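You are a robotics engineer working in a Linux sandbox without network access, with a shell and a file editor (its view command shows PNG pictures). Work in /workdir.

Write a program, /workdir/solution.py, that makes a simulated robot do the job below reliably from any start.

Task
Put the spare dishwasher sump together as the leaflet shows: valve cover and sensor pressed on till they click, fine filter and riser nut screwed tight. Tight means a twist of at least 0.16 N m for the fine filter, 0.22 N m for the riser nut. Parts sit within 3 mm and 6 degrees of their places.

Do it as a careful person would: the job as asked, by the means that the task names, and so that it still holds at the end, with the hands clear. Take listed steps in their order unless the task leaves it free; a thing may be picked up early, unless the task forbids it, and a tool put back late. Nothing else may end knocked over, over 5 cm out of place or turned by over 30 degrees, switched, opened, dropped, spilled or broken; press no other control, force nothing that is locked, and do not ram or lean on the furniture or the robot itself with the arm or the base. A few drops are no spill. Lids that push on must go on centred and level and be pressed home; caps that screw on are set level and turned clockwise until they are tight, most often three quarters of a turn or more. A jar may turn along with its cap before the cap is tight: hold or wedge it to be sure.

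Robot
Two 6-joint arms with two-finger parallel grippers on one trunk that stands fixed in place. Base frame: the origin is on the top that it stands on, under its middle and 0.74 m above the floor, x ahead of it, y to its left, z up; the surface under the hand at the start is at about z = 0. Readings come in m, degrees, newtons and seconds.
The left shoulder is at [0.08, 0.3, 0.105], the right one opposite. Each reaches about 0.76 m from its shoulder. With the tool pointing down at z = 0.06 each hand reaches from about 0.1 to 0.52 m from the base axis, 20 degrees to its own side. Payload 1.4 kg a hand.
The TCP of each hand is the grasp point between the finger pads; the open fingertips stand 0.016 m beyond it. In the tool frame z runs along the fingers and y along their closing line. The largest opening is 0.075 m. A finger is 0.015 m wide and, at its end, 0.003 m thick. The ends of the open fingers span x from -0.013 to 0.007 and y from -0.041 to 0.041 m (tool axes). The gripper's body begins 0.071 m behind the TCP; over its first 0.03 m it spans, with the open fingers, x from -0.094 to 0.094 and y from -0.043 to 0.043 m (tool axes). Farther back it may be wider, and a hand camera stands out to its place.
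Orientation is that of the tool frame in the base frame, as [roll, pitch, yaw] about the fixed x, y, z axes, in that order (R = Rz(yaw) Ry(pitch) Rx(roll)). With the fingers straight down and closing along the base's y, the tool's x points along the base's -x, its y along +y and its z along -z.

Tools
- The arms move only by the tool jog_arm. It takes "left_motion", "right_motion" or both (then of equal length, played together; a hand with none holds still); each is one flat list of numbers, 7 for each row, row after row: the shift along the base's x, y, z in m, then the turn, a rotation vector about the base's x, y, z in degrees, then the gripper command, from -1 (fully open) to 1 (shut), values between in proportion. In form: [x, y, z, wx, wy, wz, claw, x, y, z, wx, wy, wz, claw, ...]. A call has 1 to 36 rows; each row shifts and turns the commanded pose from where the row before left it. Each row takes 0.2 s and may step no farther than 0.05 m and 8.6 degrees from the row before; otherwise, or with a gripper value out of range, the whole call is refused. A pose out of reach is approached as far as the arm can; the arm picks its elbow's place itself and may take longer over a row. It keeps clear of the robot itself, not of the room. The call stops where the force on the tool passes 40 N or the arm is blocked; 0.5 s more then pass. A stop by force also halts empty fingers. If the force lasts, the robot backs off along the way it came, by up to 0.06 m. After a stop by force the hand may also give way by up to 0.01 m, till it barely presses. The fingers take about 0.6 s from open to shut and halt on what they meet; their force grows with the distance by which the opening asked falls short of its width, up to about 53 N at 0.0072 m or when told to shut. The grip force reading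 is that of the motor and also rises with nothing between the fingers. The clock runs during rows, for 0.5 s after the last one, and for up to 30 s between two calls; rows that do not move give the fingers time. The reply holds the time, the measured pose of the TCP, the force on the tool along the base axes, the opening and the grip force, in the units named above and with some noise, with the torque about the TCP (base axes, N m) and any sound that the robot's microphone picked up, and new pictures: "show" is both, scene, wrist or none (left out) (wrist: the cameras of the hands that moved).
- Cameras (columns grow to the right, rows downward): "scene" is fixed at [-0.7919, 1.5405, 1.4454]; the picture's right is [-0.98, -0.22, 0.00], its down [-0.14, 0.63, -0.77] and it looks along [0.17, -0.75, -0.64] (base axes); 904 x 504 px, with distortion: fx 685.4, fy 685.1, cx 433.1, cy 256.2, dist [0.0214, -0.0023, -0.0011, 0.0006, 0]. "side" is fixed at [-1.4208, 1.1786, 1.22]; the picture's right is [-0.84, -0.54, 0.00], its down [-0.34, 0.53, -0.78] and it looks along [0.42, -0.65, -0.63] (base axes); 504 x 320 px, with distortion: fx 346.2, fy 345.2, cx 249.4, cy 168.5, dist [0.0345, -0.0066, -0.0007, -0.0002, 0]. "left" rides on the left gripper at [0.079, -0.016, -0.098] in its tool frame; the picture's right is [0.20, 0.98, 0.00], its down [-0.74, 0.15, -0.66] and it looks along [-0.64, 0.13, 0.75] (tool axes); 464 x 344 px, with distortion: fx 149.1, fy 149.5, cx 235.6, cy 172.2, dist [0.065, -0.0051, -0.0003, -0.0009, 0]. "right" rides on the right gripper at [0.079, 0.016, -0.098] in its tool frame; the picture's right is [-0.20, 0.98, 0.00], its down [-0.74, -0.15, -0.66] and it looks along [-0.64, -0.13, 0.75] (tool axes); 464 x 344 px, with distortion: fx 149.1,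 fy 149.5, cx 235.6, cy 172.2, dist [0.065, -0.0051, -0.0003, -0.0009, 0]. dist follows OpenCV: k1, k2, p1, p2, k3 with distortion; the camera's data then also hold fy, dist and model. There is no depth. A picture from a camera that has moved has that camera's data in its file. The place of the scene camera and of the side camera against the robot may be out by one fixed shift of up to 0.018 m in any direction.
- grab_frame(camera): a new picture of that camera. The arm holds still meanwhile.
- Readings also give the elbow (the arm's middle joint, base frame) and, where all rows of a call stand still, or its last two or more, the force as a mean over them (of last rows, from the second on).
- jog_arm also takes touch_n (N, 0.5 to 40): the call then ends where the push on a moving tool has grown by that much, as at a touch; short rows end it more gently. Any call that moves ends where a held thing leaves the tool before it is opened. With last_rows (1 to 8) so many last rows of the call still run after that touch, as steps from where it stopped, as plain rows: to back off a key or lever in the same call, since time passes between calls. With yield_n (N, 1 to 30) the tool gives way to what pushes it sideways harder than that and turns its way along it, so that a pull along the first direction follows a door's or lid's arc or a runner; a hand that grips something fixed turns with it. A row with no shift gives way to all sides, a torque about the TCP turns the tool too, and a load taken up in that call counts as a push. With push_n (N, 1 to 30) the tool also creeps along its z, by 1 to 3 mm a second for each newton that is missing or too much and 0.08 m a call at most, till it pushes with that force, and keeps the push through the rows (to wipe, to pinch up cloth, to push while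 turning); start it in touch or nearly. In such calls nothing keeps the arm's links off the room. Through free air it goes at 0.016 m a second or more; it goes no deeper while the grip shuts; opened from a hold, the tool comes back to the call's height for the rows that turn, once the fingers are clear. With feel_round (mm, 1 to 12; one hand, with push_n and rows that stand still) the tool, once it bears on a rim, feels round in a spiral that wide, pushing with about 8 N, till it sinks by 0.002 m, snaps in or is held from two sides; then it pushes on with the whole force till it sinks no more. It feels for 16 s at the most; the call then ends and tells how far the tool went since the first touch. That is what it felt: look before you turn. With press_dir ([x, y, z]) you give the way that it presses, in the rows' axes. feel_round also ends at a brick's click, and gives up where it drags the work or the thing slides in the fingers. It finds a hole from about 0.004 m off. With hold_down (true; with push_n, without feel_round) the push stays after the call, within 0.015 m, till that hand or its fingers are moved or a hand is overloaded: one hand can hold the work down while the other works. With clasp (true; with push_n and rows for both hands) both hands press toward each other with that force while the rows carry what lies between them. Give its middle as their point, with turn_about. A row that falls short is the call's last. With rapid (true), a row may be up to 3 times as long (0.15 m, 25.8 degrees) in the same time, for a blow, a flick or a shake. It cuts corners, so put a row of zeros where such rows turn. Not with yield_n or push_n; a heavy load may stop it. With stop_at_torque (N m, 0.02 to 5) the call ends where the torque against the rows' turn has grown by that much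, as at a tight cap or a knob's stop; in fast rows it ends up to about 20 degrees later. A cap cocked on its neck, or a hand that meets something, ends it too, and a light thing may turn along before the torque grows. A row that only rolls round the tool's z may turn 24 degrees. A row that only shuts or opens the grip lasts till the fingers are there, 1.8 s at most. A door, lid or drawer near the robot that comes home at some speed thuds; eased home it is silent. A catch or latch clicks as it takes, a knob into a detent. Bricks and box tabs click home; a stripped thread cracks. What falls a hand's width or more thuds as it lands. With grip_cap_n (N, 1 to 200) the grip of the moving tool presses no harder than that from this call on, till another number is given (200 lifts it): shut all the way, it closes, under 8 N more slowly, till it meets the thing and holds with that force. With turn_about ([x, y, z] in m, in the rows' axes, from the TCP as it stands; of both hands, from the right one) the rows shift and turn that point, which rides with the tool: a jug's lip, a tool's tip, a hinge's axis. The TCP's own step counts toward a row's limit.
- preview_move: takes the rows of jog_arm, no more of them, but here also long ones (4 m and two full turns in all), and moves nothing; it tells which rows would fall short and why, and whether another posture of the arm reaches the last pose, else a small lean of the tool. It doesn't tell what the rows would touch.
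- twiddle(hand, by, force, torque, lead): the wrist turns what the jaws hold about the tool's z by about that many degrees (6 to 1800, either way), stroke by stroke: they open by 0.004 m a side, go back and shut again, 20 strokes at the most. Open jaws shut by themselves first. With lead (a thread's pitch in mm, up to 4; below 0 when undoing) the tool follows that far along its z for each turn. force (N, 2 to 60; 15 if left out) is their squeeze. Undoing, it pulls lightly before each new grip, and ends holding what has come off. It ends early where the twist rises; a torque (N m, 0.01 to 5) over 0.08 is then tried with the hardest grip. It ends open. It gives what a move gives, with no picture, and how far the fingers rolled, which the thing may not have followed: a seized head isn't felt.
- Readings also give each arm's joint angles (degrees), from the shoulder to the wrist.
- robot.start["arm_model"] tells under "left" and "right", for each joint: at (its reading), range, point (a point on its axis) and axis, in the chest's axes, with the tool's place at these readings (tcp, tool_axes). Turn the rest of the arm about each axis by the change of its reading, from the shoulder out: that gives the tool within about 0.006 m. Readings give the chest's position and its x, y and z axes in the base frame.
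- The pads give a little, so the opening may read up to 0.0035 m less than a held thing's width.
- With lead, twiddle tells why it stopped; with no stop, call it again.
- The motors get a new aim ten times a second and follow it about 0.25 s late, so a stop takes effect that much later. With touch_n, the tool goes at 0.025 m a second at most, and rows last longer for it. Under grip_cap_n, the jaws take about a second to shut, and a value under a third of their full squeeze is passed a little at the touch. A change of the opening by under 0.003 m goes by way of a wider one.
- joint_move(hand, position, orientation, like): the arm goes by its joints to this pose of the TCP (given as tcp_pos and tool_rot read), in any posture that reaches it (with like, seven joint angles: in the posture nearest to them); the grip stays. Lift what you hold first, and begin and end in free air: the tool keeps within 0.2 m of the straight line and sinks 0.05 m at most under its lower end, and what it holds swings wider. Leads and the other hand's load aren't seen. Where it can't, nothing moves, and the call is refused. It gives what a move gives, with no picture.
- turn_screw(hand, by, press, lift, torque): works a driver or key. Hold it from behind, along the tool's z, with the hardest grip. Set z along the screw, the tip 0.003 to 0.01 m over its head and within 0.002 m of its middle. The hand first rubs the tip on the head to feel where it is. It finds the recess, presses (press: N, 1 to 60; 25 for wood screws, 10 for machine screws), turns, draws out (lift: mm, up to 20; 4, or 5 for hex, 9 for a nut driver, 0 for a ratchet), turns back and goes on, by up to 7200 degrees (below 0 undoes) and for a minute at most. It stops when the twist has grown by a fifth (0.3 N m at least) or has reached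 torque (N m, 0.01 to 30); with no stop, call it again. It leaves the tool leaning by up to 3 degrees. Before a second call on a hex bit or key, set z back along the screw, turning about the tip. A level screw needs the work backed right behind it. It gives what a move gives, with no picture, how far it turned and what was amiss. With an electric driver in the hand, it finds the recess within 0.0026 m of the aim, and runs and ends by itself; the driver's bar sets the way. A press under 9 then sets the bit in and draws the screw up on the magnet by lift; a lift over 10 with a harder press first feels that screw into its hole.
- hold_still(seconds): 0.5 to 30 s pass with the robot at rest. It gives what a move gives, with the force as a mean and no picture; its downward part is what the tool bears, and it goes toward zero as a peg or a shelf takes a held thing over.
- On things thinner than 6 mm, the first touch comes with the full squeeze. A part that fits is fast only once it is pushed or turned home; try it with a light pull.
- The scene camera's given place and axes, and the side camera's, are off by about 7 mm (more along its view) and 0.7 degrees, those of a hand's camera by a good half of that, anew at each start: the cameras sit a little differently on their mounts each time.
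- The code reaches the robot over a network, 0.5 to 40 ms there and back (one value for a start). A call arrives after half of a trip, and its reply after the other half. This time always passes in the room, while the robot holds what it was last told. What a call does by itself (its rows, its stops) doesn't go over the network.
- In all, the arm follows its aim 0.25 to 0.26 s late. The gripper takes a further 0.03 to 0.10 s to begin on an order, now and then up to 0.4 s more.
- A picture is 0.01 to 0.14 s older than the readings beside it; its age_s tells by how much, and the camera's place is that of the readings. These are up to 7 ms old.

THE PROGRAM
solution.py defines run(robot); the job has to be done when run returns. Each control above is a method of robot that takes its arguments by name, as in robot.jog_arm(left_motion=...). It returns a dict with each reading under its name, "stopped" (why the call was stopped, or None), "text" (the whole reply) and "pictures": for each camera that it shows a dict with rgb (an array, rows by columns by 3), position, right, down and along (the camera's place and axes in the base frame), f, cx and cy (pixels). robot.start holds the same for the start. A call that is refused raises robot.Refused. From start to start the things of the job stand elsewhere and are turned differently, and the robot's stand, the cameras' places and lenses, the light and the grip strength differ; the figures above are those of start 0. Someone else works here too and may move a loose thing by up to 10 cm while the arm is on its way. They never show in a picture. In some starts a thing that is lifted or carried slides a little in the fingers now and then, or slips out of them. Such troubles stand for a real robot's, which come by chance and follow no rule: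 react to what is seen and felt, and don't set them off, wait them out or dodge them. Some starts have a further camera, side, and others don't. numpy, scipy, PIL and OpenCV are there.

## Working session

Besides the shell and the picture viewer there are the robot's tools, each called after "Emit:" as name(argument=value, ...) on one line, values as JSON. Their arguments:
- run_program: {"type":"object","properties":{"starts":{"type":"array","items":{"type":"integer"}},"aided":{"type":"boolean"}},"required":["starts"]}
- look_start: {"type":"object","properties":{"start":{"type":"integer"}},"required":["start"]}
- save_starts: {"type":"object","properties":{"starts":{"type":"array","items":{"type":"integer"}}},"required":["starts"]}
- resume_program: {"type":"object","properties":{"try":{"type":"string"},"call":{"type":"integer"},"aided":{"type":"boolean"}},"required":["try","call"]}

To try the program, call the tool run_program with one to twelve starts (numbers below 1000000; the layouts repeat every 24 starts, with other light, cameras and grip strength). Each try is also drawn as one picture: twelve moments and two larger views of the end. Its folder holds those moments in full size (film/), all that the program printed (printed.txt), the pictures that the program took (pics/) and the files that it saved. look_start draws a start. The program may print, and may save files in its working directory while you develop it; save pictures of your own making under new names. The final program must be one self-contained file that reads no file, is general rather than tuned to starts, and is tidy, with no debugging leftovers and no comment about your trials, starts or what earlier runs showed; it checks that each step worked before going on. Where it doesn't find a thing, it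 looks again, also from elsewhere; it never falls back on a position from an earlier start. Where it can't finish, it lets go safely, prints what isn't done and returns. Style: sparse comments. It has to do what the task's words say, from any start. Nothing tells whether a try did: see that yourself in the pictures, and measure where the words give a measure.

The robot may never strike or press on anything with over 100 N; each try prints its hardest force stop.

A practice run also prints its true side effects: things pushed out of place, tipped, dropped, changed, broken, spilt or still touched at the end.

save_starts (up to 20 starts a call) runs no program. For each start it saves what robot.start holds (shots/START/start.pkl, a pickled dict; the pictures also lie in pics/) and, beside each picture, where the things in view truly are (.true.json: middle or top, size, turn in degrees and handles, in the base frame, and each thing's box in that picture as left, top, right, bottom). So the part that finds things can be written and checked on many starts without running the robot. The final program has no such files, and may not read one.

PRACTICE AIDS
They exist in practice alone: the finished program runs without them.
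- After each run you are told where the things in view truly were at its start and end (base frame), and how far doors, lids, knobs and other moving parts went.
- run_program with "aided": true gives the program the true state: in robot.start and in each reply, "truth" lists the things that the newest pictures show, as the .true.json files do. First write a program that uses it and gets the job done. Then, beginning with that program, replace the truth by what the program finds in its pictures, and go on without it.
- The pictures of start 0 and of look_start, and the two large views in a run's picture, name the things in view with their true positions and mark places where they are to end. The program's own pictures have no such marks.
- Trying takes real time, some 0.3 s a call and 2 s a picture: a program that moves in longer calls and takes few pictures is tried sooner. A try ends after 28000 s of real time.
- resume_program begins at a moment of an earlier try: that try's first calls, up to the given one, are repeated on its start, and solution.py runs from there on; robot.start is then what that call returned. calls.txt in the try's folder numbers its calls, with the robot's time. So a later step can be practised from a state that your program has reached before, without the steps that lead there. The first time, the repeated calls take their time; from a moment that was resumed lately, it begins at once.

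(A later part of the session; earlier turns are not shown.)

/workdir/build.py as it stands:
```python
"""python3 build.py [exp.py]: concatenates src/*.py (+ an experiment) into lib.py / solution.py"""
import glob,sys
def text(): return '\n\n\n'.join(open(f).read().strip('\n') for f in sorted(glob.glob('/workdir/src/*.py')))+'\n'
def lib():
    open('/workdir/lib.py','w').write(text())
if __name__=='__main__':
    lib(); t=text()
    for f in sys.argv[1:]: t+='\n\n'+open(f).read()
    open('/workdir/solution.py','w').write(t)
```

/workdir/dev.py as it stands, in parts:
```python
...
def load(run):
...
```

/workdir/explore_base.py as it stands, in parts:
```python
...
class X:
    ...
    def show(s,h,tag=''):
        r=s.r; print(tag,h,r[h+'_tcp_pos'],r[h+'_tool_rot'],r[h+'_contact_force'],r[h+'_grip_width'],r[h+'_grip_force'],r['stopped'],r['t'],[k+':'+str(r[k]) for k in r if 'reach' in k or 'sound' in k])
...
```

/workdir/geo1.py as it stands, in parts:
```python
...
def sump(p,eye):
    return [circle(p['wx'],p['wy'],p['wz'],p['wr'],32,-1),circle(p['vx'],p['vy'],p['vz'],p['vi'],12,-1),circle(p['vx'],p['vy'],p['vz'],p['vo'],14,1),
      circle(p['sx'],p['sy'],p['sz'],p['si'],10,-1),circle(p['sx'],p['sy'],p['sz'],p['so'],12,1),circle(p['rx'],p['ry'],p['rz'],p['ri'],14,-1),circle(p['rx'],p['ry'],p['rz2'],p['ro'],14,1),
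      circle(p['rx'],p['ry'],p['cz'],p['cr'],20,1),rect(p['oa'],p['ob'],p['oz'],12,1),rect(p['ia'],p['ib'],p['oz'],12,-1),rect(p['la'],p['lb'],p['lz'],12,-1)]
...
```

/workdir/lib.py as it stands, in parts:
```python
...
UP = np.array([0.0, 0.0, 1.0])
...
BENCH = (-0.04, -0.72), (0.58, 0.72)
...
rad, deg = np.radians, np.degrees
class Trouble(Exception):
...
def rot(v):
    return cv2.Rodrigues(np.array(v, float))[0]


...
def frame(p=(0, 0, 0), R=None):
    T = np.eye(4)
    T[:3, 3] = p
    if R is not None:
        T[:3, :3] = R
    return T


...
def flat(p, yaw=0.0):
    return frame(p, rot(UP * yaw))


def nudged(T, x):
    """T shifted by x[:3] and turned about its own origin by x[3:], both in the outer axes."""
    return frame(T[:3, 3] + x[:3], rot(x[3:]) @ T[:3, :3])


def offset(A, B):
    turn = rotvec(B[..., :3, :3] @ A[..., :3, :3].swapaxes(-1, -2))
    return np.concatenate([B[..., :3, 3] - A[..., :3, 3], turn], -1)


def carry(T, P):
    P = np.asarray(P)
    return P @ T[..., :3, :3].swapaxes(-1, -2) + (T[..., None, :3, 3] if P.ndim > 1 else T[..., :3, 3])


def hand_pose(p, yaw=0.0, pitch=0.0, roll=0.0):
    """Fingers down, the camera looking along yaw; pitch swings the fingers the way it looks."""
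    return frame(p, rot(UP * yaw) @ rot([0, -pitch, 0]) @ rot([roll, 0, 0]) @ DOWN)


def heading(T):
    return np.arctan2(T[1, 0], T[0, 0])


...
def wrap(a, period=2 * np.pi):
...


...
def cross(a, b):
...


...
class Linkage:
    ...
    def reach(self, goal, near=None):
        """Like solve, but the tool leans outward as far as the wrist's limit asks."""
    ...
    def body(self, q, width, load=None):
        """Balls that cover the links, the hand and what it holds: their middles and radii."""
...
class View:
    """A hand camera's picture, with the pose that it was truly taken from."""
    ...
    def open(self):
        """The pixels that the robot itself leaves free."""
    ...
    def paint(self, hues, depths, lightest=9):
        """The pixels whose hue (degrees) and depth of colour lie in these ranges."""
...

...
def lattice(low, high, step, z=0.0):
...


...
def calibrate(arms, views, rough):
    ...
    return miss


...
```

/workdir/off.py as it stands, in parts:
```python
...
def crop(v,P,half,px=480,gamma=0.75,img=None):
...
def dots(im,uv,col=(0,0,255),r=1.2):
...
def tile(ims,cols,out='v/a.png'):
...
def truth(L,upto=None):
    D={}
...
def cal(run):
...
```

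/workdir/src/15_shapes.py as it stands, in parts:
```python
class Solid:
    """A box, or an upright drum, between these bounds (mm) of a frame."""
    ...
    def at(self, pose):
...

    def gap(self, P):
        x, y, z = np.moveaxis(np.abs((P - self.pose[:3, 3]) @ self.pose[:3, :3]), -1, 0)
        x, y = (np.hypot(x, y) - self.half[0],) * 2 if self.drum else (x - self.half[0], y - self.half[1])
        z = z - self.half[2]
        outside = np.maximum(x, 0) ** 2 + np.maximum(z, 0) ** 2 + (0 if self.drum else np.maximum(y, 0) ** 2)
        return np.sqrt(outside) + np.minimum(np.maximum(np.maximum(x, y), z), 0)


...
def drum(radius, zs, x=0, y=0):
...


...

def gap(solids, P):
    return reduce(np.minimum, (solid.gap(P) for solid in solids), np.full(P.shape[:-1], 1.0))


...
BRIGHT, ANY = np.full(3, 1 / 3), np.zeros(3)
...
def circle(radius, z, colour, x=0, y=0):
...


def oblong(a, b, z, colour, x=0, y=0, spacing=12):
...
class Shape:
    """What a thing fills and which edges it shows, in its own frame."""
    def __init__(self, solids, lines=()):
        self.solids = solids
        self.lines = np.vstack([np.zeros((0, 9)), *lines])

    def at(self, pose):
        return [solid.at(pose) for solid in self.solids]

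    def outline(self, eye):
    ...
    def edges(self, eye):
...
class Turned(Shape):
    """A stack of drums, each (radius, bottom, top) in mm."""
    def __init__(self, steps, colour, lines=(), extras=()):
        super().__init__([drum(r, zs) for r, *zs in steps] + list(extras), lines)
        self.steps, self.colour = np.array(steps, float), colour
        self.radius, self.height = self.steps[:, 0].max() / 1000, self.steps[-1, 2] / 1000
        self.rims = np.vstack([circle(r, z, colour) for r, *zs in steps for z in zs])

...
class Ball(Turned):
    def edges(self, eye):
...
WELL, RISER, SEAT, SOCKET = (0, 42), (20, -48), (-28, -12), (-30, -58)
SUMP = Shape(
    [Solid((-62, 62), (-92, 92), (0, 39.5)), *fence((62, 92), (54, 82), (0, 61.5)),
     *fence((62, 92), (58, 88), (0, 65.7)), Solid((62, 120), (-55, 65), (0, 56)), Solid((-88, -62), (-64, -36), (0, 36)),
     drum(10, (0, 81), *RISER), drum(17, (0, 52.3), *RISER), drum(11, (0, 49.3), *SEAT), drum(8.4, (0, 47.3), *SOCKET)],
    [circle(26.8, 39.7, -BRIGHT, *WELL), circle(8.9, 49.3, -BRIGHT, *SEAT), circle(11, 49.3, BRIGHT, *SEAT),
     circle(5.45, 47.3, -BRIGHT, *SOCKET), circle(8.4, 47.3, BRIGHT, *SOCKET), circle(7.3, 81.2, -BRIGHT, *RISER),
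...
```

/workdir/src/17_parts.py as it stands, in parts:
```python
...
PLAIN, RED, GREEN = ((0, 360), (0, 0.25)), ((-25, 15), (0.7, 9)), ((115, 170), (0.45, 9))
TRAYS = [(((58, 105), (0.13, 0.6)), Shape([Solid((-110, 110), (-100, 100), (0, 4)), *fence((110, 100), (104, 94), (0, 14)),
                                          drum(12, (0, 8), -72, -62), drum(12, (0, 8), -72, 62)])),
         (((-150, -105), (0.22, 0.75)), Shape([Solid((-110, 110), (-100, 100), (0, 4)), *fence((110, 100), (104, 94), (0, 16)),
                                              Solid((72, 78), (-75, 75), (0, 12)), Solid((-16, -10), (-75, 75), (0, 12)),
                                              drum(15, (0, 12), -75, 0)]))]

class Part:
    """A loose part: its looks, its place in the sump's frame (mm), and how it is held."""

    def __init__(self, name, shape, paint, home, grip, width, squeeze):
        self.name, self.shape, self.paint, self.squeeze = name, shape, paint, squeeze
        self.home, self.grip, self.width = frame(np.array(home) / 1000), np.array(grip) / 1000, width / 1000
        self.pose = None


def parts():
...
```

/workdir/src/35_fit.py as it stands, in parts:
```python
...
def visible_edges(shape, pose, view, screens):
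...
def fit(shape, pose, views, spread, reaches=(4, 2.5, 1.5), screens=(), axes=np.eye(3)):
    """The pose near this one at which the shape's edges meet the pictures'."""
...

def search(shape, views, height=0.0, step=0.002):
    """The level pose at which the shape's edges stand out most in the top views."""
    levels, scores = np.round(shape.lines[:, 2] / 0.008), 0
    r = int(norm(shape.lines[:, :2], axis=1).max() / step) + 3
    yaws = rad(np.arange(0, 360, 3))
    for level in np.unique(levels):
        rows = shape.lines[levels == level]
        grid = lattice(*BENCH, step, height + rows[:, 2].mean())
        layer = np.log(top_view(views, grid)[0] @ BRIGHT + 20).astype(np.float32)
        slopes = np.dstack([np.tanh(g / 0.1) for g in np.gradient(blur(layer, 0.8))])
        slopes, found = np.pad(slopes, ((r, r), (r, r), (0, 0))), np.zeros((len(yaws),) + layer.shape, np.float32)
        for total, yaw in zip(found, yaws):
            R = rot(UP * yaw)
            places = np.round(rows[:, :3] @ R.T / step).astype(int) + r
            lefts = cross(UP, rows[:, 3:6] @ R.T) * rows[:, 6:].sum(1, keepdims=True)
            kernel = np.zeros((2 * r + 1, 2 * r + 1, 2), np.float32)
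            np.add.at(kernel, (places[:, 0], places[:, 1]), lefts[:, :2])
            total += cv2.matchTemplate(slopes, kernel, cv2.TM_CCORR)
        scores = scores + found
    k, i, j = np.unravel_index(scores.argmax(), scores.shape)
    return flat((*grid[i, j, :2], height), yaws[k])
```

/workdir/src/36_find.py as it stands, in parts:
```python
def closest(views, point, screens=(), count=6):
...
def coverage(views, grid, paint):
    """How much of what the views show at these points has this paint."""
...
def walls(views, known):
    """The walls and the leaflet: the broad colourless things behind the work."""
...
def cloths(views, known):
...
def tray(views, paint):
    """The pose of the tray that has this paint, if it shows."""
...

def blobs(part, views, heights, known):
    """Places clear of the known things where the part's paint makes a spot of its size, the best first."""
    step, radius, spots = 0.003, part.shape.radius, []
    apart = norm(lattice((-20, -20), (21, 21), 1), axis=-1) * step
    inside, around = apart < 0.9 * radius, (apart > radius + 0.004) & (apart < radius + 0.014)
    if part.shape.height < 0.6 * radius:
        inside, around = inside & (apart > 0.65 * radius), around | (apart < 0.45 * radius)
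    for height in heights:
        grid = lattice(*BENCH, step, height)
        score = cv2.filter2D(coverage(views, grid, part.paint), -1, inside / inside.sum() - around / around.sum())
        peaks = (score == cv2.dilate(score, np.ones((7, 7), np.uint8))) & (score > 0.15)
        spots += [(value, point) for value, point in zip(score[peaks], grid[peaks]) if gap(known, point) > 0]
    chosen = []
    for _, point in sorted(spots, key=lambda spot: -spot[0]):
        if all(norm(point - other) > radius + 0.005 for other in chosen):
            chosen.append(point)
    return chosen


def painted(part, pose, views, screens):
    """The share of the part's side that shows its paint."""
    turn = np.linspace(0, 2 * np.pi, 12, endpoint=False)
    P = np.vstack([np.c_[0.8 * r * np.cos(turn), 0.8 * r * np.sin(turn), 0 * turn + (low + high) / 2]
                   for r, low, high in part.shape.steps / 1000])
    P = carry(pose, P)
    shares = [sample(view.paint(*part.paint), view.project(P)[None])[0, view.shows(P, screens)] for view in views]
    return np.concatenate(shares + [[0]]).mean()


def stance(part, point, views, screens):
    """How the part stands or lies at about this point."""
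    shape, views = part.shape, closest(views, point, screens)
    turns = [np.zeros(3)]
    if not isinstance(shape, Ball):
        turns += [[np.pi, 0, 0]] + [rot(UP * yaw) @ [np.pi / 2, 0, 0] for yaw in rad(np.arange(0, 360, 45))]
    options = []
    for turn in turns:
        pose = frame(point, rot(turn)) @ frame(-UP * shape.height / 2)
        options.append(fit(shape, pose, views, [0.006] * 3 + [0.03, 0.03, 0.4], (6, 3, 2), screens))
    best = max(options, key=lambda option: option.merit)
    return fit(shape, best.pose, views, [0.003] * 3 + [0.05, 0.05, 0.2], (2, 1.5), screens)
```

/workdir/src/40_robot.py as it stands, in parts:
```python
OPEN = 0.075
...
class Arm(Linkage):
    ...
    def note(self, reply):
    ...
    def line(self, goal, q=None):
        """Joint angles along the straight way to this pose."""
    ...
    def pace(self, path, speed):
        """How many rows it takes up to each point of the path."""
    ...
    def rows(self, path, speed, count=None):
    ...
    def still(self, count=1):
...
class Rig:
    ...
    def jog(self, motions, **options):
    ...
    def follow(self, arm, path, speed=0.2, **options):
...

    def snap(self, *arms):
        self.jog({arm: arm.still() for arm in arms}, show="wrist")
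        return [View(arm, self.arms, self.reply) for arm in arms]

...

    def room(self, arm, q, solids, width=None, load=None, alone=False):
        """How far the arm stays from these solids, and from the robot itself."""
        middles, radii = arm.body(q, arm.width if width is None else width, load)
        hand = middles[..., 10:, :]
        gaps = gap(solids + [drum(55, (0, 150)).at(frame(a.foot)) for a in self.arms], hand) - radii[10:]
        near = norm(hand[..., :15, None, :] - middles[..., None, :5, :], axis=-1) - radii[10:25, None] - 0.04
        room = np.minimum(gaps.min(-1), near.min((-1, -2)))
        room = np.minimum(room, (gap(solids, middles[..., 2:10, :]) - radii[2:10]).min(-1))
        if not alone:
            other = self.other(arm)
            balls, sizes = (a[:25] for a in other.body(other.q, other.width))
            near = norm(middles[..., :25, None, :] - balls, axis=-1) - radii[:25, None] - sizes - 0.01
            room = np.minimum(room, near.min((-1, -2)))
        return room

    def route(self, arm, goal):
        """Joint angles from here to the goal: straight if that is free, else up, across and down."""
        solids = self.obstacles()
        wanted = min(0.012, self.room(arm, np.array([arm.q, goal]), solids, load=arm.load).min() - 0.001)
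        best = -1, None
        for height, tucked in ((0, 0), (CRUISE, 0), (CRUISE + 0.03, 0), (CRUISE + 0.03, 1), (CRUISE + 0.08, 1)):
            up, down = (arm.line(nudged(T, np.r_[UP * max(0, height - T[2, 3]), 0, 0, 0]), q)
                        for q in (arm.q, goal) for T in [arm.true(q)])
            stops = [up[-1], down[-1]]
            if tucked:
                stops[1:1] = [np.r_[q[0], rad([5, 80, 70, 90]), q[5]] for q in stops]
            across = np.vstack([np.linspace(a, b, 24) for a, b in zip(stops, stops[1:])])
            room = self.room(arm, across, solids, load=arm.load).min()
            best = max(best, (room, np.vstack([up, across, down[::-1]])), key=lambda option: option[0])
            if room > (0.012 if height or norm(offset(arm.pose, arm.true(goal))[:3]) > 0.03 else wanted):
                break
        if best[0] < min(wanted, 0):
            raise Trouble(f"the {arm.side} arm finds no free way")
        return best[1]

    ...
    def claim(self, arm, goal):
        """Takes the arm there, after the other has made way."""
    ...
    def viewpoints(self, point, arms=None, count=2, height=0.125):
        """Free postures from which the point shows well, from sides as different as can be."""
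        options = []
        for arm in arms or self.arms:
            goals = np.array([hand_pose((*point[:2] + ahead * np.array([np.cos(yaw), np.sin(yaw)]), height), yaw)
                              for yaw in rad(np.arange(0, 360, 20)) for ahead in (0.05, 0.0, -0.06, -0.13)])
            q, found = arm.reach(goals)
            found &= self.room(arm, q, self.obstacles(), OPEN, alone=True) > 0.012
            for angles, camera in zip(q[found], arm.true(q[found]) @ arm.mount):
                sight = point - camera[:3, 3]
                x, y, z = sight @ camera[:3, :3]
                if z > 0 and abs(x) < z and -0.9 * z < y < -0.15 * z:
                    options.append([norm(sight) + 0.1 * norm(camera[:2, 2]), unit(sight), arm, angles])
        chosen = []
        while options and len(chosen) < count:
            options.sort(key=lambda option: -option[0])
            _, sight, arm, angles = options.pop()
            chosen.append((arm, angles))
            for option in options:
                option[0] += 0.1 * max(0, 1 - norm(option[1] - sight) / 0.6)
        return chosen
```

View /workdir/v/a.png

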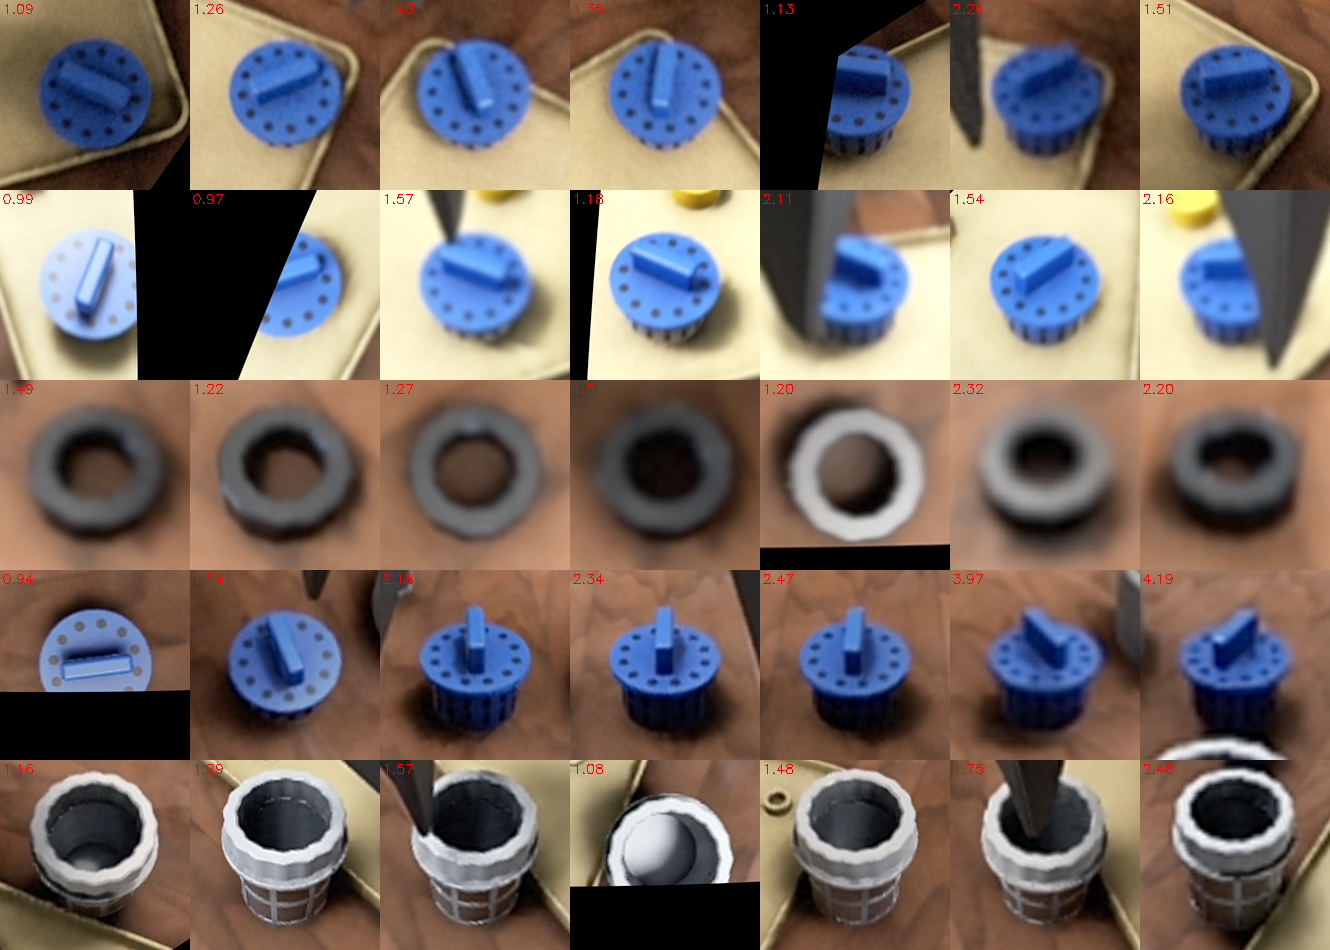

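```bash
cd /workdir && python3 - <<'E'
s=open('src/17_parts.py').read()
a=s.index('class Part:')
s=s[:a]+'''UPRIGHT, LYING, INVERTED = 0, 90, 180


class Part:
    """A loose part: its looks, its place in the sump's frame, and how it is held (mm, N)."""

    def __init__(self, name, shape, paint, home, grip, depth, width, squeeze, entry, rests=(UPRIGHT,), folds=24):
        self.name, self.shape, self.paint, self.squeeze, self.rests, self.folds = name, shape, paint, squeeze, rests, folds
        self.home, self.grip = frame(np.array(home) / 1000), frame(np.array(grip) / 1000)
        self.depth, self.width, self.entry = depth / 1000, width / 1000, entry / 1000
        self.pose = None

    @property
    def middle(self):
        return carry(self.pose, UP * self.shape.height / 2)


def parts():
    red, orange, yellow, green, blue = 0.7 * np.array([(1, -1, 0), (1, 0, -1), (0.3, 0.7, -1), (-1, 1, 0), (-1, 0, 1)])
    seal = Turned([(15.5, 0, 1.5), (17, 1.5, 7), (15.5, 7, 8.5)], red, [circle(11, 8.5, -red)])
    sensor = Turned([(5, 0, 7), (8, 7, 19)], green, [circle(3.8, 19, -green)])
    cover = Turned([(15, 0, 16)], yellow, [circle(11.5, 0, -BRIGHT)])
    plate = Shape([Solid((-57, 57), (-87, 87), (0, 1.9)), Solid((-37, -30.4), (-29, 3.4), (0, 20))],
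                  [oblong(57, 87, 2, BRIGHT, spacing=8), circle(24.5, 2, -BRIGHT, *WELL), circle(12, 2, -BRIGHT, *RISER),
                   *(oblong(3.3, 16.2, z, -BRIGHT, -33.7, -12.8, 5) for z in (2, 20))])
    nut = Turned([(18.7, 0, 18)], ANY, [circle(11.7, z, -BRIGHT) for z in (0, 18)])
    mesh = Turned([(24, 0, 50), (29.6, 50, 52.5), (26.7, 52.5, 67.5)], ANY, [circle(20.4, 67.5, -BRIGHT)])
    strainer = Turned([(18.5, 0, 31), (25.2, 31, 33.5)], blue, [oblong(16, 3.5, z, ANY, spacing=3) for z in (33.6, 50)],
                      [Solid((-16, 16), (-3.5, 3.5), (33.5, 49.9))])
    anyhow = UPRIGHT, LYING, INVERTED
    return [Part("riser seal", seal, RED, (*RISER, 52.3), (0, 0, 4.5), 4, 34, 6, 81),
            Part("valve ball", Ball([(8, 0, 16)], orange), ((43, 72), (0.8, 9)), (*SEAT, 40), (0, 0, 8), 6, 16, 20, 49.3),
            Part("water sensor", sensor, GREEN, (*SOCKET, 40.3), (0, 0, 13), 5, 16, 40, 47.3, anyhow),
            Part("valve cover", cover, ((76, 100), (0.6, 9)), (*SEAT, 42), (0, 0, 9), 6, 30, 40, 57, anyhow),
            Part("sieve plate", plate, PLAIN, (0, 0, 61.6), (-33.7, -12.8, 12), 8, 6.6, 60, 81, folds=1),
            Part("riser nut", nut, (*PLAIN, 4.6), (*RISER, 63.6), (0, 0, 10), 7, 37.4, 60, 81, (UPRIGHT, LYING)),
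            Part("fine filter", mesh, PLAIN, (*WELL, 13.6), (0, 0, 61), 7, 53.4, 60, 63.6, anyhow),
            Part("coarse strainer", strainer, ((-150, -110), (0.75, 9)), (*WELL, 50), (0, 0, 43), 8, 7, 40, 81,
                 (UPRIGHT, LYING), 2)]
'''
s=s.replace("        self.pose = None\n\n    @property","        if folds == 1:\n            self.grip = self.grip @ flat((0, 0, 0), np.pi / 2)\n        self.pose = None\n\n    @property")
open('src/17_parts.py','w').write(s)
s=open('src/15_shapes.py').read()
s=s.replace('''        self.lines = np.vstack([np.zeros((0, 9)), *lines])
''','''        self.lines = np.vstack([np.zeros((0, 9)), *lines])
        self.height = max(solid.pose[2, 3] + solid.half[2] for solid in solids)
        self.radius = max(solid.half[:2].max() for solid in solids)
        self.skin = np.vstack([solid.skin() for solid in solids])
''').replace('''        self.radius, self.height = self.steps[:, 0].max() / 1000, self.steps[-1, 2] / 1000
''','').replace('''    def gap(self, P):
        x, y, z''','''    def skin(self):
        """Points along the top and bottom edges."""
        around = np.array([(np.cos(a), np.sin(a)) for a in np.arange(16) * np.pi / 8])
        if not self.drum:
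            around /= np.abs(around).max(1, keepdims=True)
        return carry(self.pose, np.array([(*p, z) for p in around for z in (-1, 1)]) * self.half)

    def gap(self, P):
        x, y, z''')
s=s.replace('''    def gap(self, P):
        i, j''','''    def gap(self, P):
        i, j''')
s=s.replace('''def gap(solids, P):
    return''','''def nearby(solids, point, reach):
    return [solid for solid in solids if solid.gap(point) < reach]


def gap(solids, P):
    return''')
open('src/15_shapes.py','w').write(s)
s=open('src/36_find.py').read()
a=s.index('def stance')
s=s[:a]+'''def stance(part, point, views, screens):
    """How the part stands or lies at about this point."""
    shape, options = part.shape, []
    for tilt, yaw in product(part.rests, range(0, 360, 20)):
        if yaw % 40 == 0 if tilt == LYING else yaw < (180 if part.folds == 2 else 1):
            pose = frame(point, rot(UP * rad(yaw)) @ rot([rad(tilt), 0, 0])) @ frame(-UP * shape.height / 2)
            tipping = 0.1 if tilt == LYING else 0.02
            options.append(fit(shape, pose, views, [0.006] * 3 + [tipping, tipping, 0.3], (6, 3, 2), screens))
    best = max(options, key=lambda option: option.merit)
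    return fit(shape, best.pose, views, [0.003] * 3 + [0.03, 0.03, 0.2], (2, 1.5), screens)
'''
open('src/36_find.py','w').write(s)

s=open('src/40_robot.py').read()
a=s.index('    def room(self'); b=s.index('    def route(')
s=s[:a]+'''    def gaps(self, arm, q, solids, width=None, load=None):
        """How far each bit of the arm stays from these solids, and from the robot's own bases and links."""
        middles, radii = arm.body(q, arm.width if width is None else width, load)
        hand = middles[..., 10:, :]
        bases = [drum(55, (0, 150)).at(frame(a.foot)) for a in self.arms]
        own = norm(hand[..., :15, None, :] - middles[..., None, :5, :], axis=-1).min(-1) - radii[10:25] - 0.04
        return np.concatenate([gap(solids + bases, hand) - radii[10:], own,
                               gap(solids, middles[..., 2:10, :]) - radii[2:10]], -1)

    def room(self, arm, q, solids):
        other = self.other(arm)
        (middles, radii), (balls, sizes) = arm.body(q, arm.width), other.body(other.q, other.width)
        apart = norm(middles[..., :25, None, :] - balls[:25], axis=-1) - radii[:25, None] - sizes[:25] - 0.01
        return np.minimum(self.gaps(arm, q, solids, load=arm.load).min(-1), apart.min((-1, -2)))

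'''+s[b:]
s=s.replace(", solids, load=arm.load).min() - 0.001",", solids).min() - 0.001").replace("across, solids, load=arm.load)","across, solids)")
s=s.replace("found &= self.room(arm, q, self.obstacles(), OPEN, alone=True) > 0.012","found &= self.gaps(arm, q, self.obstacles(), OPEN).min(-1) > 0.012")
s=s.replace('''    def snap(self''','''    def glide(self, arm, goal, speed=0.06, **options):
        return self.follow(arm, arm.line(goal), speed, **options)

    def settle(self, arm, goal):
        """Edges the tool on until the soft joints have brought it to the goal."""
        for _ in range(5):
            miss = offset(arm.pose, goal)
            if norm(miss[:2]) < 0.0004 and abs(miss[2]) < 0.0008 and norm(miss[3:]) < 0.007:
                break
            self.glide(arm, goal)

    def rise(self, arm, height):
        self.glide(arm, frame(UP * height) @ arm.pose, 0.08)

    def spread(self, arm, opening):
        arm.opening = min(opening, OPEN)
        self.jog({arm: arm.still(2)})

    def squeeze(self, arm, force):
        arm.opening = 0
        self.jog({arm: arm.still(2)}, grip_cap_n=force)

    def snap(self''')
open('src/40_robot.py','w').write(s)
E
cat > src/50_scene.py <<'E'
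# Poses of the left hand (place, yaw, pitch, roll) that show the bench and bend every joint; the right one mirrors them.
SURVEY = [((0.3, 0.21, 0.135), -20, 0, 0), ((0.31, 0.2, 0.135), 70, 0, 0), ((0.22, 0.19, 0.15), 55, 0, 0),
          ((0.2, 0.3, 0.13), 0, 0, -28), ((0.25, 0.17, 0.17), -35, 28, 0), ((0.2, 0.2, 0.125), -35, 0, 28),
          ((0.18, 0.15, 0.105), -55, 0, 0), ((0.22, 0.19, 0.15), -135, 0, 0), ((0.3, 0.2, 0.135), -110, -25, 0)]
TABLE = Solid((-2000, 2000), (-2000, 2000), (-100, 0))
ON_TABLE = [0.004, 0.004, 0.0007, 0.003, 0.003, 0.03]


class Scene(Rig):
    """What stands where on the bench, as the hand cameras have seen it."""

    def __init__(self, robot):
        super().__init__(robot)
        self.parts = parts()
        self.plate = self.parts[4]
        self.sump, self.walls, self.cloths, self.trays = None, [], [], {}
        self.views = [View(arm, self.arms, robot.start) for arm in self.arms]

    def things(self, *but):
        solids = [] if self.sump is None else SUMP.at(self.sump)
        for shape, pose in [*self.trays.items()] + [(p.shape, p.pose) for p in self.parts if p not in but]:
            solids += [] if pose is None else shape.at(pose)
        return solids

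    def obstacles(self, *but):
        return self.furniture + self.walls + self.cloths + self.things(*but) + [TABLE]

    def screens(self, point, *but):
        return nearby(self.things(*but), point, 0.15)

    def tour(self, stops):
        """Takes a picture from each of these postures that can be reached."""
        views = []
        for arm in self.arms[::-1]:
            postures = [q for owner, q in stops if owner is arm]
            while postures:
                q = postures.pop(int(np.argmin([np.abs(q - arm.q).max() for q in postures])))
                self.claim(arm, q)
                views += self.snap(arm)
        return views

    def sweep(self):
        x, y = self.sump[:2, 3]
        places = (-0.16, -0.36), (0.06, -0.33), (-0.15, -0.15), (0.08, -0.15), (0, 0), (-0.1, 0.25), (0.06, 0.25)
        return self.tour([stop for dx, dy in places for stop in self.viewpoints(np.array([x + dx, y + dy, 0.01]))])

    def survey(self):
        for (x, y, z), yaw, pitch, roll in SURVEY:
            goals = {a: hand_pose((x, a.sign * y, z), *rad([a.sign * yaw, pitch, a.sign * roll])) for a in self.arms}
            paths = {arm: np.linspace(arm.q, arm.reach(goal)[0], 20) for arm, goal in goals.items()}
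            count = max(int(arm.pace(path, 0.2)[-1]) + 1 for arm, path in paths.items())
            if self.jog({arm: arm.rows(path, 0.2, count) for arm, path in paths.items()}):
                raise Trouble("an arm met something while looking round")
            self.views += self.snap(*self.arms)
        calibrate(self.arms, self.views, True)
        self.sump = fit(SUMP, search(SUMP, self.views), self.views[4:], ON_TABLE).pose
        self.walls = [walls(self.views, self.things())]
        self.cloths = [Solid((-100, 1000), (-1000, 1000), (0, 70))]
        self.views += self.sweep()
        calibrate(self.arms, self.views, False)
        self.chart(self.views)

    def chart(self, views):
        """Places everything that these views show."""
        self.sump = fit(SUMP, self.sump, closest(views, self.sump[:3, 3] + 0.05 * UP, count=10), ON_TABLE).pose
        self.trays = {shape: tray(views, paint) for paint, shape in TRAYS}
        self.walls = [walls(views, self.things())]
        for part in sorted(self.parts, key=lambda part: -part.shape.radius):
            self.spot(part, views)
        self.cloths = [cloths(views, self.things())]

    def floor(self, point):
        inside = any(pose is not None and shape.solids[0].at(pose).gap(point * [1, 1, 0]) < 0.0005
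                     for shape, pose in self.trays.items())
        return 0.004 if inside else 0.0

    def rested(self, part, pose):
        """The pose put flat on the table or tray, if it is nearly so."""
        lowest = carry(pose, part.shape.skin)[:, 2].min()
        floor, tilt = self.floor(pose[:3, 3]), np.arccos(np.clip(pose[2, 2], -1, 1))
        if abs(wrap(tilt, np.pi)) < 0.15 and part is not self.plate:
            pose = nudged(pose, np.r_[0, 0, 0, cross(pose[:3, 2], UP) * np.sign(pose[2, 2])])
            lowest = carry(pose, part.shape.skin)[:, 2].min()
        return frame(UP * (floor - lowest)) @ pose if lowest < floor + 0.0035 and part is not self.plate else pose

    def spot(self, part, views):
        """Sets the part's pose from these views, or to None."""
        part.pose, best = None, 0.45
        if part is self.plate:
            pose = search(part.shape, views, 0.016)
            screens = self.screens(pose[:3, 3])
            found = fit(part.shape, pose, closest(views, pose[:3, 3] + 0.02 * UP, screens, 8),
                        [0.005, 0.005, 0.006, 0.06, 0.06, 0.04], (6, 4, 2, 1.5), screens)
            part.pose = found.pose if found.share > 0.55 else None
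            return
        known = self.walls + [drum(75, (0, 900))] + [Solid((-200, 105), (-105, 105), (0, 200)).at(frame(arm.foot * [0, 1, 0]))
                                                     for arm in self.arms] * (part.paint[0] == PLAIN[0])
        if part.paint[0] == PLAIN[0]:
            known += self.things() + [Solid((-70, 125), (-98, 98), (0, 90)).at(self.sump)]
            known += [] if self.plate.pose is None else [Solid((-57, 57), (-87, 87), (-30, 60)).at(self.plate.pose)]
        for point in blobs(part, views, (0.004 + part.shape.height / 2, 0.05), known)[:4]:
            screens = self.screens(point, part)
            near = closest(views, point + UP * part.shape.height / 2, screens)
            found = stance(part, point, near, screens)
            if found.share > best and painted(part, found.pose, near, screens) > 0.35:
                part.pose, best = self.rested(part, found.pose), found.share
            if best > 0.62:
                break
E
sed -i 's/def search(shape, views, height=0.0, step=0.002)/def search(shape, views, height=0.0, step=0.003)/' src/35_fit.py
cat >> off.py <<'E'
def scene(run):
    L,arms,V=cal(run)
    class R: start=L[0]
    S=Scene(R)
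    for a,b in zip(S.arms,arms): a.errors=b.errors; a.note(L[-1])
    S.views=V; return L,S
E
cat > t7.py <<'E'
from off import *
POS=pickle.load(open('pos.pkl','rb')); ims=[]
for r in list(POS):
    L,S=scene(r); S.sump=POS[r]['sump']; t=time.time(); S.chart(S.views); tr=truth(L)
    print(r,round(time.time()-t),[None if p.pose is None else (round(1000*norm((p.middle-carry(POS[r][p.name],UP*p.shape.height/2))[:2]),1),round(1000*carry(p.pose,p.shape.skin)[:,2].min()),round(deg(np.arccos(p.pose[2,2].clip(-1,1))))) for p in S.parts],round(deg(wrap(heading(S.parts[7].pose)-rad(tr['coarse strainer']['yaw']),np.pi))))
    p=S.parts[7]
    for v in closest(S.views,p.middle,(),4):
        im,f=crop(v,p.middle+0.01*UP,0.04,220); dots(im,f(visible_edges(p.shape,p.pose,v,())[1][:,:3]),(0,255,255),1); ims.append(im)
    V=S.views; S.views=[]; S.robot=S.reply=None; pickle.dump(S,open(f'runs/{r}/scene.pkl','wb'))
tile(ims,8)
E
time python3 t7.py 2>&1 | sed 's/np.float64//g'
```

```text
008_start24 19 [((0.2), 13, 0), ((0.2), 0, 0), ((0.1), 0, 0), ((0.1), 4, 0), ((0.1), 13, 1), ((0.2), 4, 0), None, ((0.2), 4, 0)] 0
008_start26 19 [((0.1), 12, 0), ((0.3), 0, 0), ((0.2), 4, 0), ((0.1), 0, 0), ((0.1), 8, 4), ((0.6), 0, 0), None, ((0.7), 0, 0)] 1
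008_start30 17 [((0.5), 11, 0), ((0.1), 0, 0), ((0.4), 4, 0), ((0.6), 0, 0), ((0.1), -1, 7), ((0.3), 0, 0), ((0.6), 4, 0), ((0.2), 0, 0)] 0
008_start33 19 [((0.2), 12, 0), ((0.0), 0, 0), ((0.5), 0, 180), ((0.2), 4, 0), ((0.1), 13, 1), ((0.6), 0, 0), None, ((0.8), 4, 0)] -2
008_start38 18 [((0.1), 12, 0), ((0.1), 0, 0), ((2.0), 0, 92), ((0.2), 0, 0), ((0.1), 8, 3), ((0.6), 0, 0), None, ((0.6), 0, 0)] 1
008_start41 17 [((0.2), 12, 0), ((0.4), 0, 0), ((0.1), 4, 0), ((0.1), 4, 0), ((0.1), 8, 4), ((0.1), 0, 0), None, ((0.4), 0, 0)] -2
real	1m50.944s
user	1m42.292s
sys	0m6.469s
```

View /workdir/v/a.png

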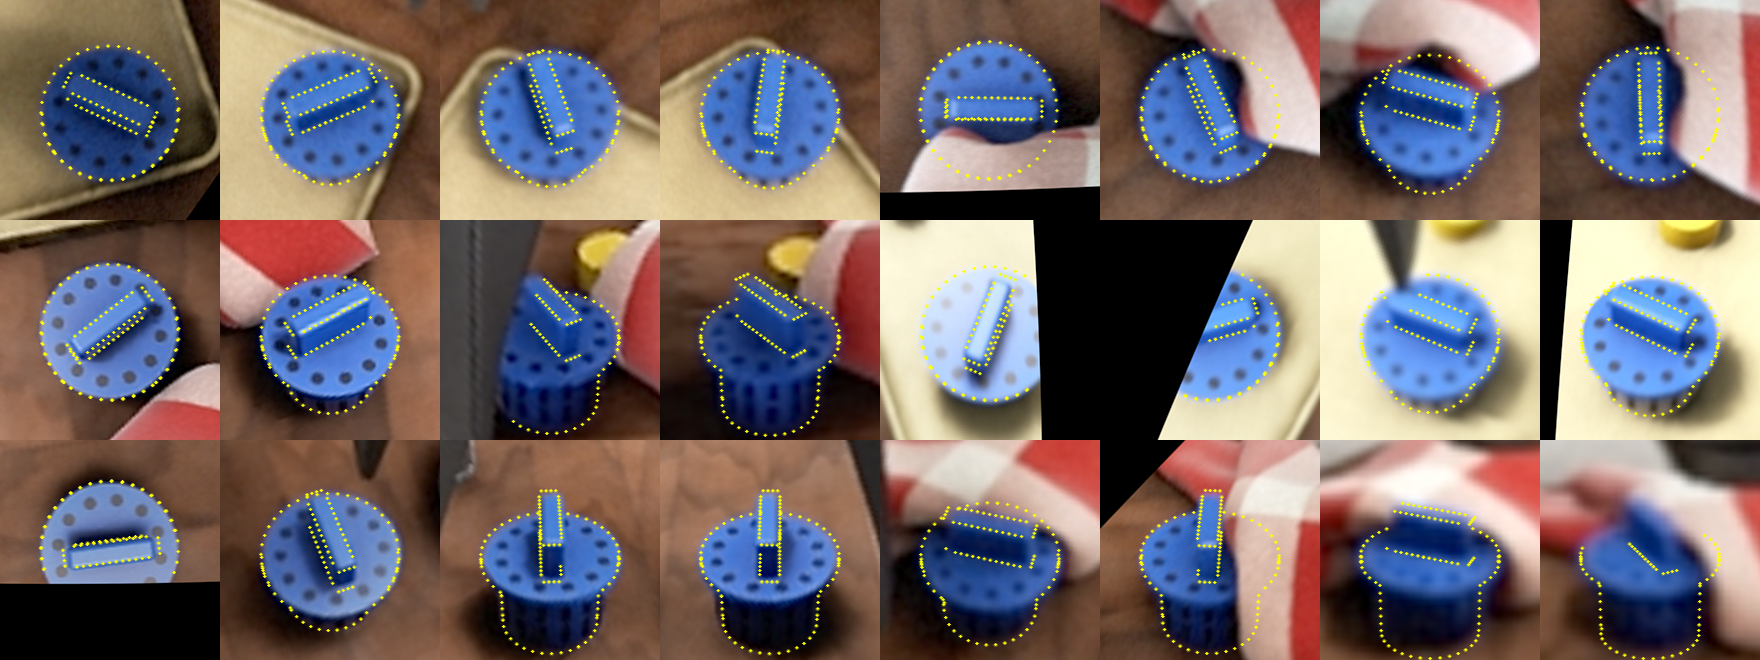

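```bash
cd /workdir && cat > t8.py <<'E'
from off import *
import lib
POS=pickle.load(open('pos.pkl','rb'))
for r in list(POS)[:3]:
    L,arms,V=cal(r); S=pickle.load(open(f'runs/{r}/scene.pkl','rb')); p=S.parts[6]
    def st(part,point,views,screens):
        f=stance(part,point,views,screens); print(r,point,POS[r][p.name][:3,3],f.pose[:3,3],f.pose[2,2].round(2),f.share,len(views)); return f
    lib.stance=st; S.spot(p,V)
E
python3 t8.py
```

```text
008_start24 [ 0.305 -0.264  0.05 ] [ 0.3012 -0.263  -0.0008] [ 0.3046 -0.265   0.0846] -1.0 0.3735224586288416 6
008_start24 [0.578  0.513  0.0378] [ 0.3012 -0.263  -0.0008] [0.5527 0.5022 0.034 ] -0.09 0.22590361445783133 4
008_start24 [ 0.248 -0.516  0.05 ] [ 0.3012 -0.263  -0.0008] [ 0.2748 -0.4978  0.0412] -0.14 0.20707070707070707 3
008_start24 [ 0.206  -0.546   0.0378] [ 0.3012 -0.263  -0.0008] [ 0.206 -0.546  0.004] 1.0 0.0 0
008_start26 [ 0.251  -0.528   0.0378] [ 0.3559 -0.0296  0.0036] [ 0.2767 -0.5068  0.0355] -0.07 0.19658119658119658 2
008_start26 [ 0.362 -0.027  0.05 ] [ 0.3559 -0.0296  0.0036] [ 0.3607 -0.0267  0.0823] -1.0 0.36507936507936506 6
008_start26 [ 0.359 -0.294  0.05 ] [ 0.3559 -0.0296  0.0036] [ 0.3607 -0.2959  0.0854] -1.0 0.23308270676691728 6
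008_start26 [0.353 0.597 0.05 ] [ 0.3559 -0.0296  0.0036] [0.3667 0.5708 0.0538] -0.11 0.1794871794871795 3
008_start30 [ 0.368 -0.384  0.05 ] [ 0.3673 -0.3816  0.0035] [ 0.3678 -0.3818  0.004 ] 1.0 0.8280542986425339 6
```

```bash
cd /workdir && python3 - <<'E'
s=open('src/36_find.py').read()
a=s.index('def blobs'); b=s.index('def painted')
s=s[:a]+'''def blobs(part, views, grid, known):
    """The points of the grid, clear of the known things, where the part's paint makes the best spots of its size."""
    radius = part.shape.radius
    apart = norm(lattice((-20, -20), (21, 21), 1), axis=-1) * (grid[1, 0, 0] - grid[0, 0, 0])
    inside, around = apart < 0.9 * radius, (apart > radius + 0.004) & (apart < radius + 0.014)
    if part.shape.height < 0.6 * radius:
        inside, around = inside & (apart > 0.65 * radius), around | (apart < 0.45 * radius)
    score = cv2.filter2D(coverage(views, grid, part.paint), -1, inside / inside.sum() - around / around.sum())
    peaks = (score == cv2.dilate(score, np.ones((11, 11), np.uint8))) & (score > 0.15)
    points = grid[peaks][np.argsort(-score[peaks])]
    return points[gap(known, points) > 0][:3]


'''+s[b:]
open('src/36_find.py','w').write(s)
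s=open('src/50_scene.py').read()
a=s.index('        known = self.walls + [drum(75')
s=s[:a]+'''        tub = Solid((-62, 62), (-92, 92), (0, 110)).at(self.sump)
        grid = lattice(*BENCH, 0.003, 0.002 + part.shape.height / 2)
        grid[tub.gap(grid) < 0, 2] += 0.04
        known = self.walls + [drum(60, (0, 900))]
        if part.paint[0] == PLAIN[0]:
            known += self.things() + [tub] + [Solid((-200, 60), (-60, 60), (0, 200)).at(frame(a.foot)) for a in self.arms]
            known += [] if self.plate.pose is None else [Solid((-57, 57), (-87, 87), (-30, 60)).at(self.plate.pose)]
        for point in (point for level in (0, 0.012, 0.025) for point in blobs(part, views, grid + UP * level, known)):
            screens = self.screens(point, part)
            near = closest(views, point + UP * part.shape.height / 2, screens)
            found = stance(part, point, near, screens)
            if found.share > best and painted(part, found.pose, near, screens) > 0.35:
                part.pose, best = self.rested(part, found.pose), found.share
            if best > 0.6:
                break
'''
open('src/50_scene.py','w').write(s)
E
sed -i 's/^    for v in closest.*$/    for v in []:/; s/^tile(ims,8)//' t7.py; time python3 t7.py 2>&1 | sed 's/np.float64//g'
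```

```text
008_start24 14 [((0.1), 13, 0), ((0.1), 0, 0), ((0.1), 0, 0), ((0.1), 4, 0), ((0.1), 13, 1), ((0.2), 4, 0), ((0.4), 0, 0), ((0.3), 4, 0)] 0
008_start26 15 [((0.2), 12, 0), ((0.2), 0, 0), ((0.2), 4, 0), ((0.1), 0, 0), ((0.1), 8, 4), ((0.6), 0, 0), ((0.5), 4, 0), ((0.6), 0, 0)] 1
008_start30 15 [((0.5), 11, 0), ((0.1), 0, 0), ((0.5), 4, 0), ((0.7), 0, 0), ((0.1), -1, 7), ((0.2), 0, 0), ((0.6), 4, 0), ((0.2), 0, 0)] 0
008_start33 18 [((0.1), 13, 0), ((0.0), 0, 0), ((0.7), 0, 180), ((0.2), 4, 0), ((0.1), 13, 1), ((0.6), 0, 0), ((0.4), 0, 0), ((0.8), 4, 0)] 56
008_start38 15 [((0.1), 12, 0), ((0.2), 0, 0), ((2.0), 0, 92), ((0.2), 0, 0), ((0.1), 8, 3), ((0.6), 0, 0), ((0.2), 0, 0), ((0.6), 0, 0)] 1
008_start41 14 [((0.2), 12, 0), ((0.4), 0, 0), ((0.1), 4, 0), ((0.2), 4, 0), ((0.1), 8, 4), ((0.2), 0, 0), ((0.1), 0, 0), ((0.4), 0, 0)] -2
real	1m32.146s
user	1m25.202s
sys	0m5.144s
```

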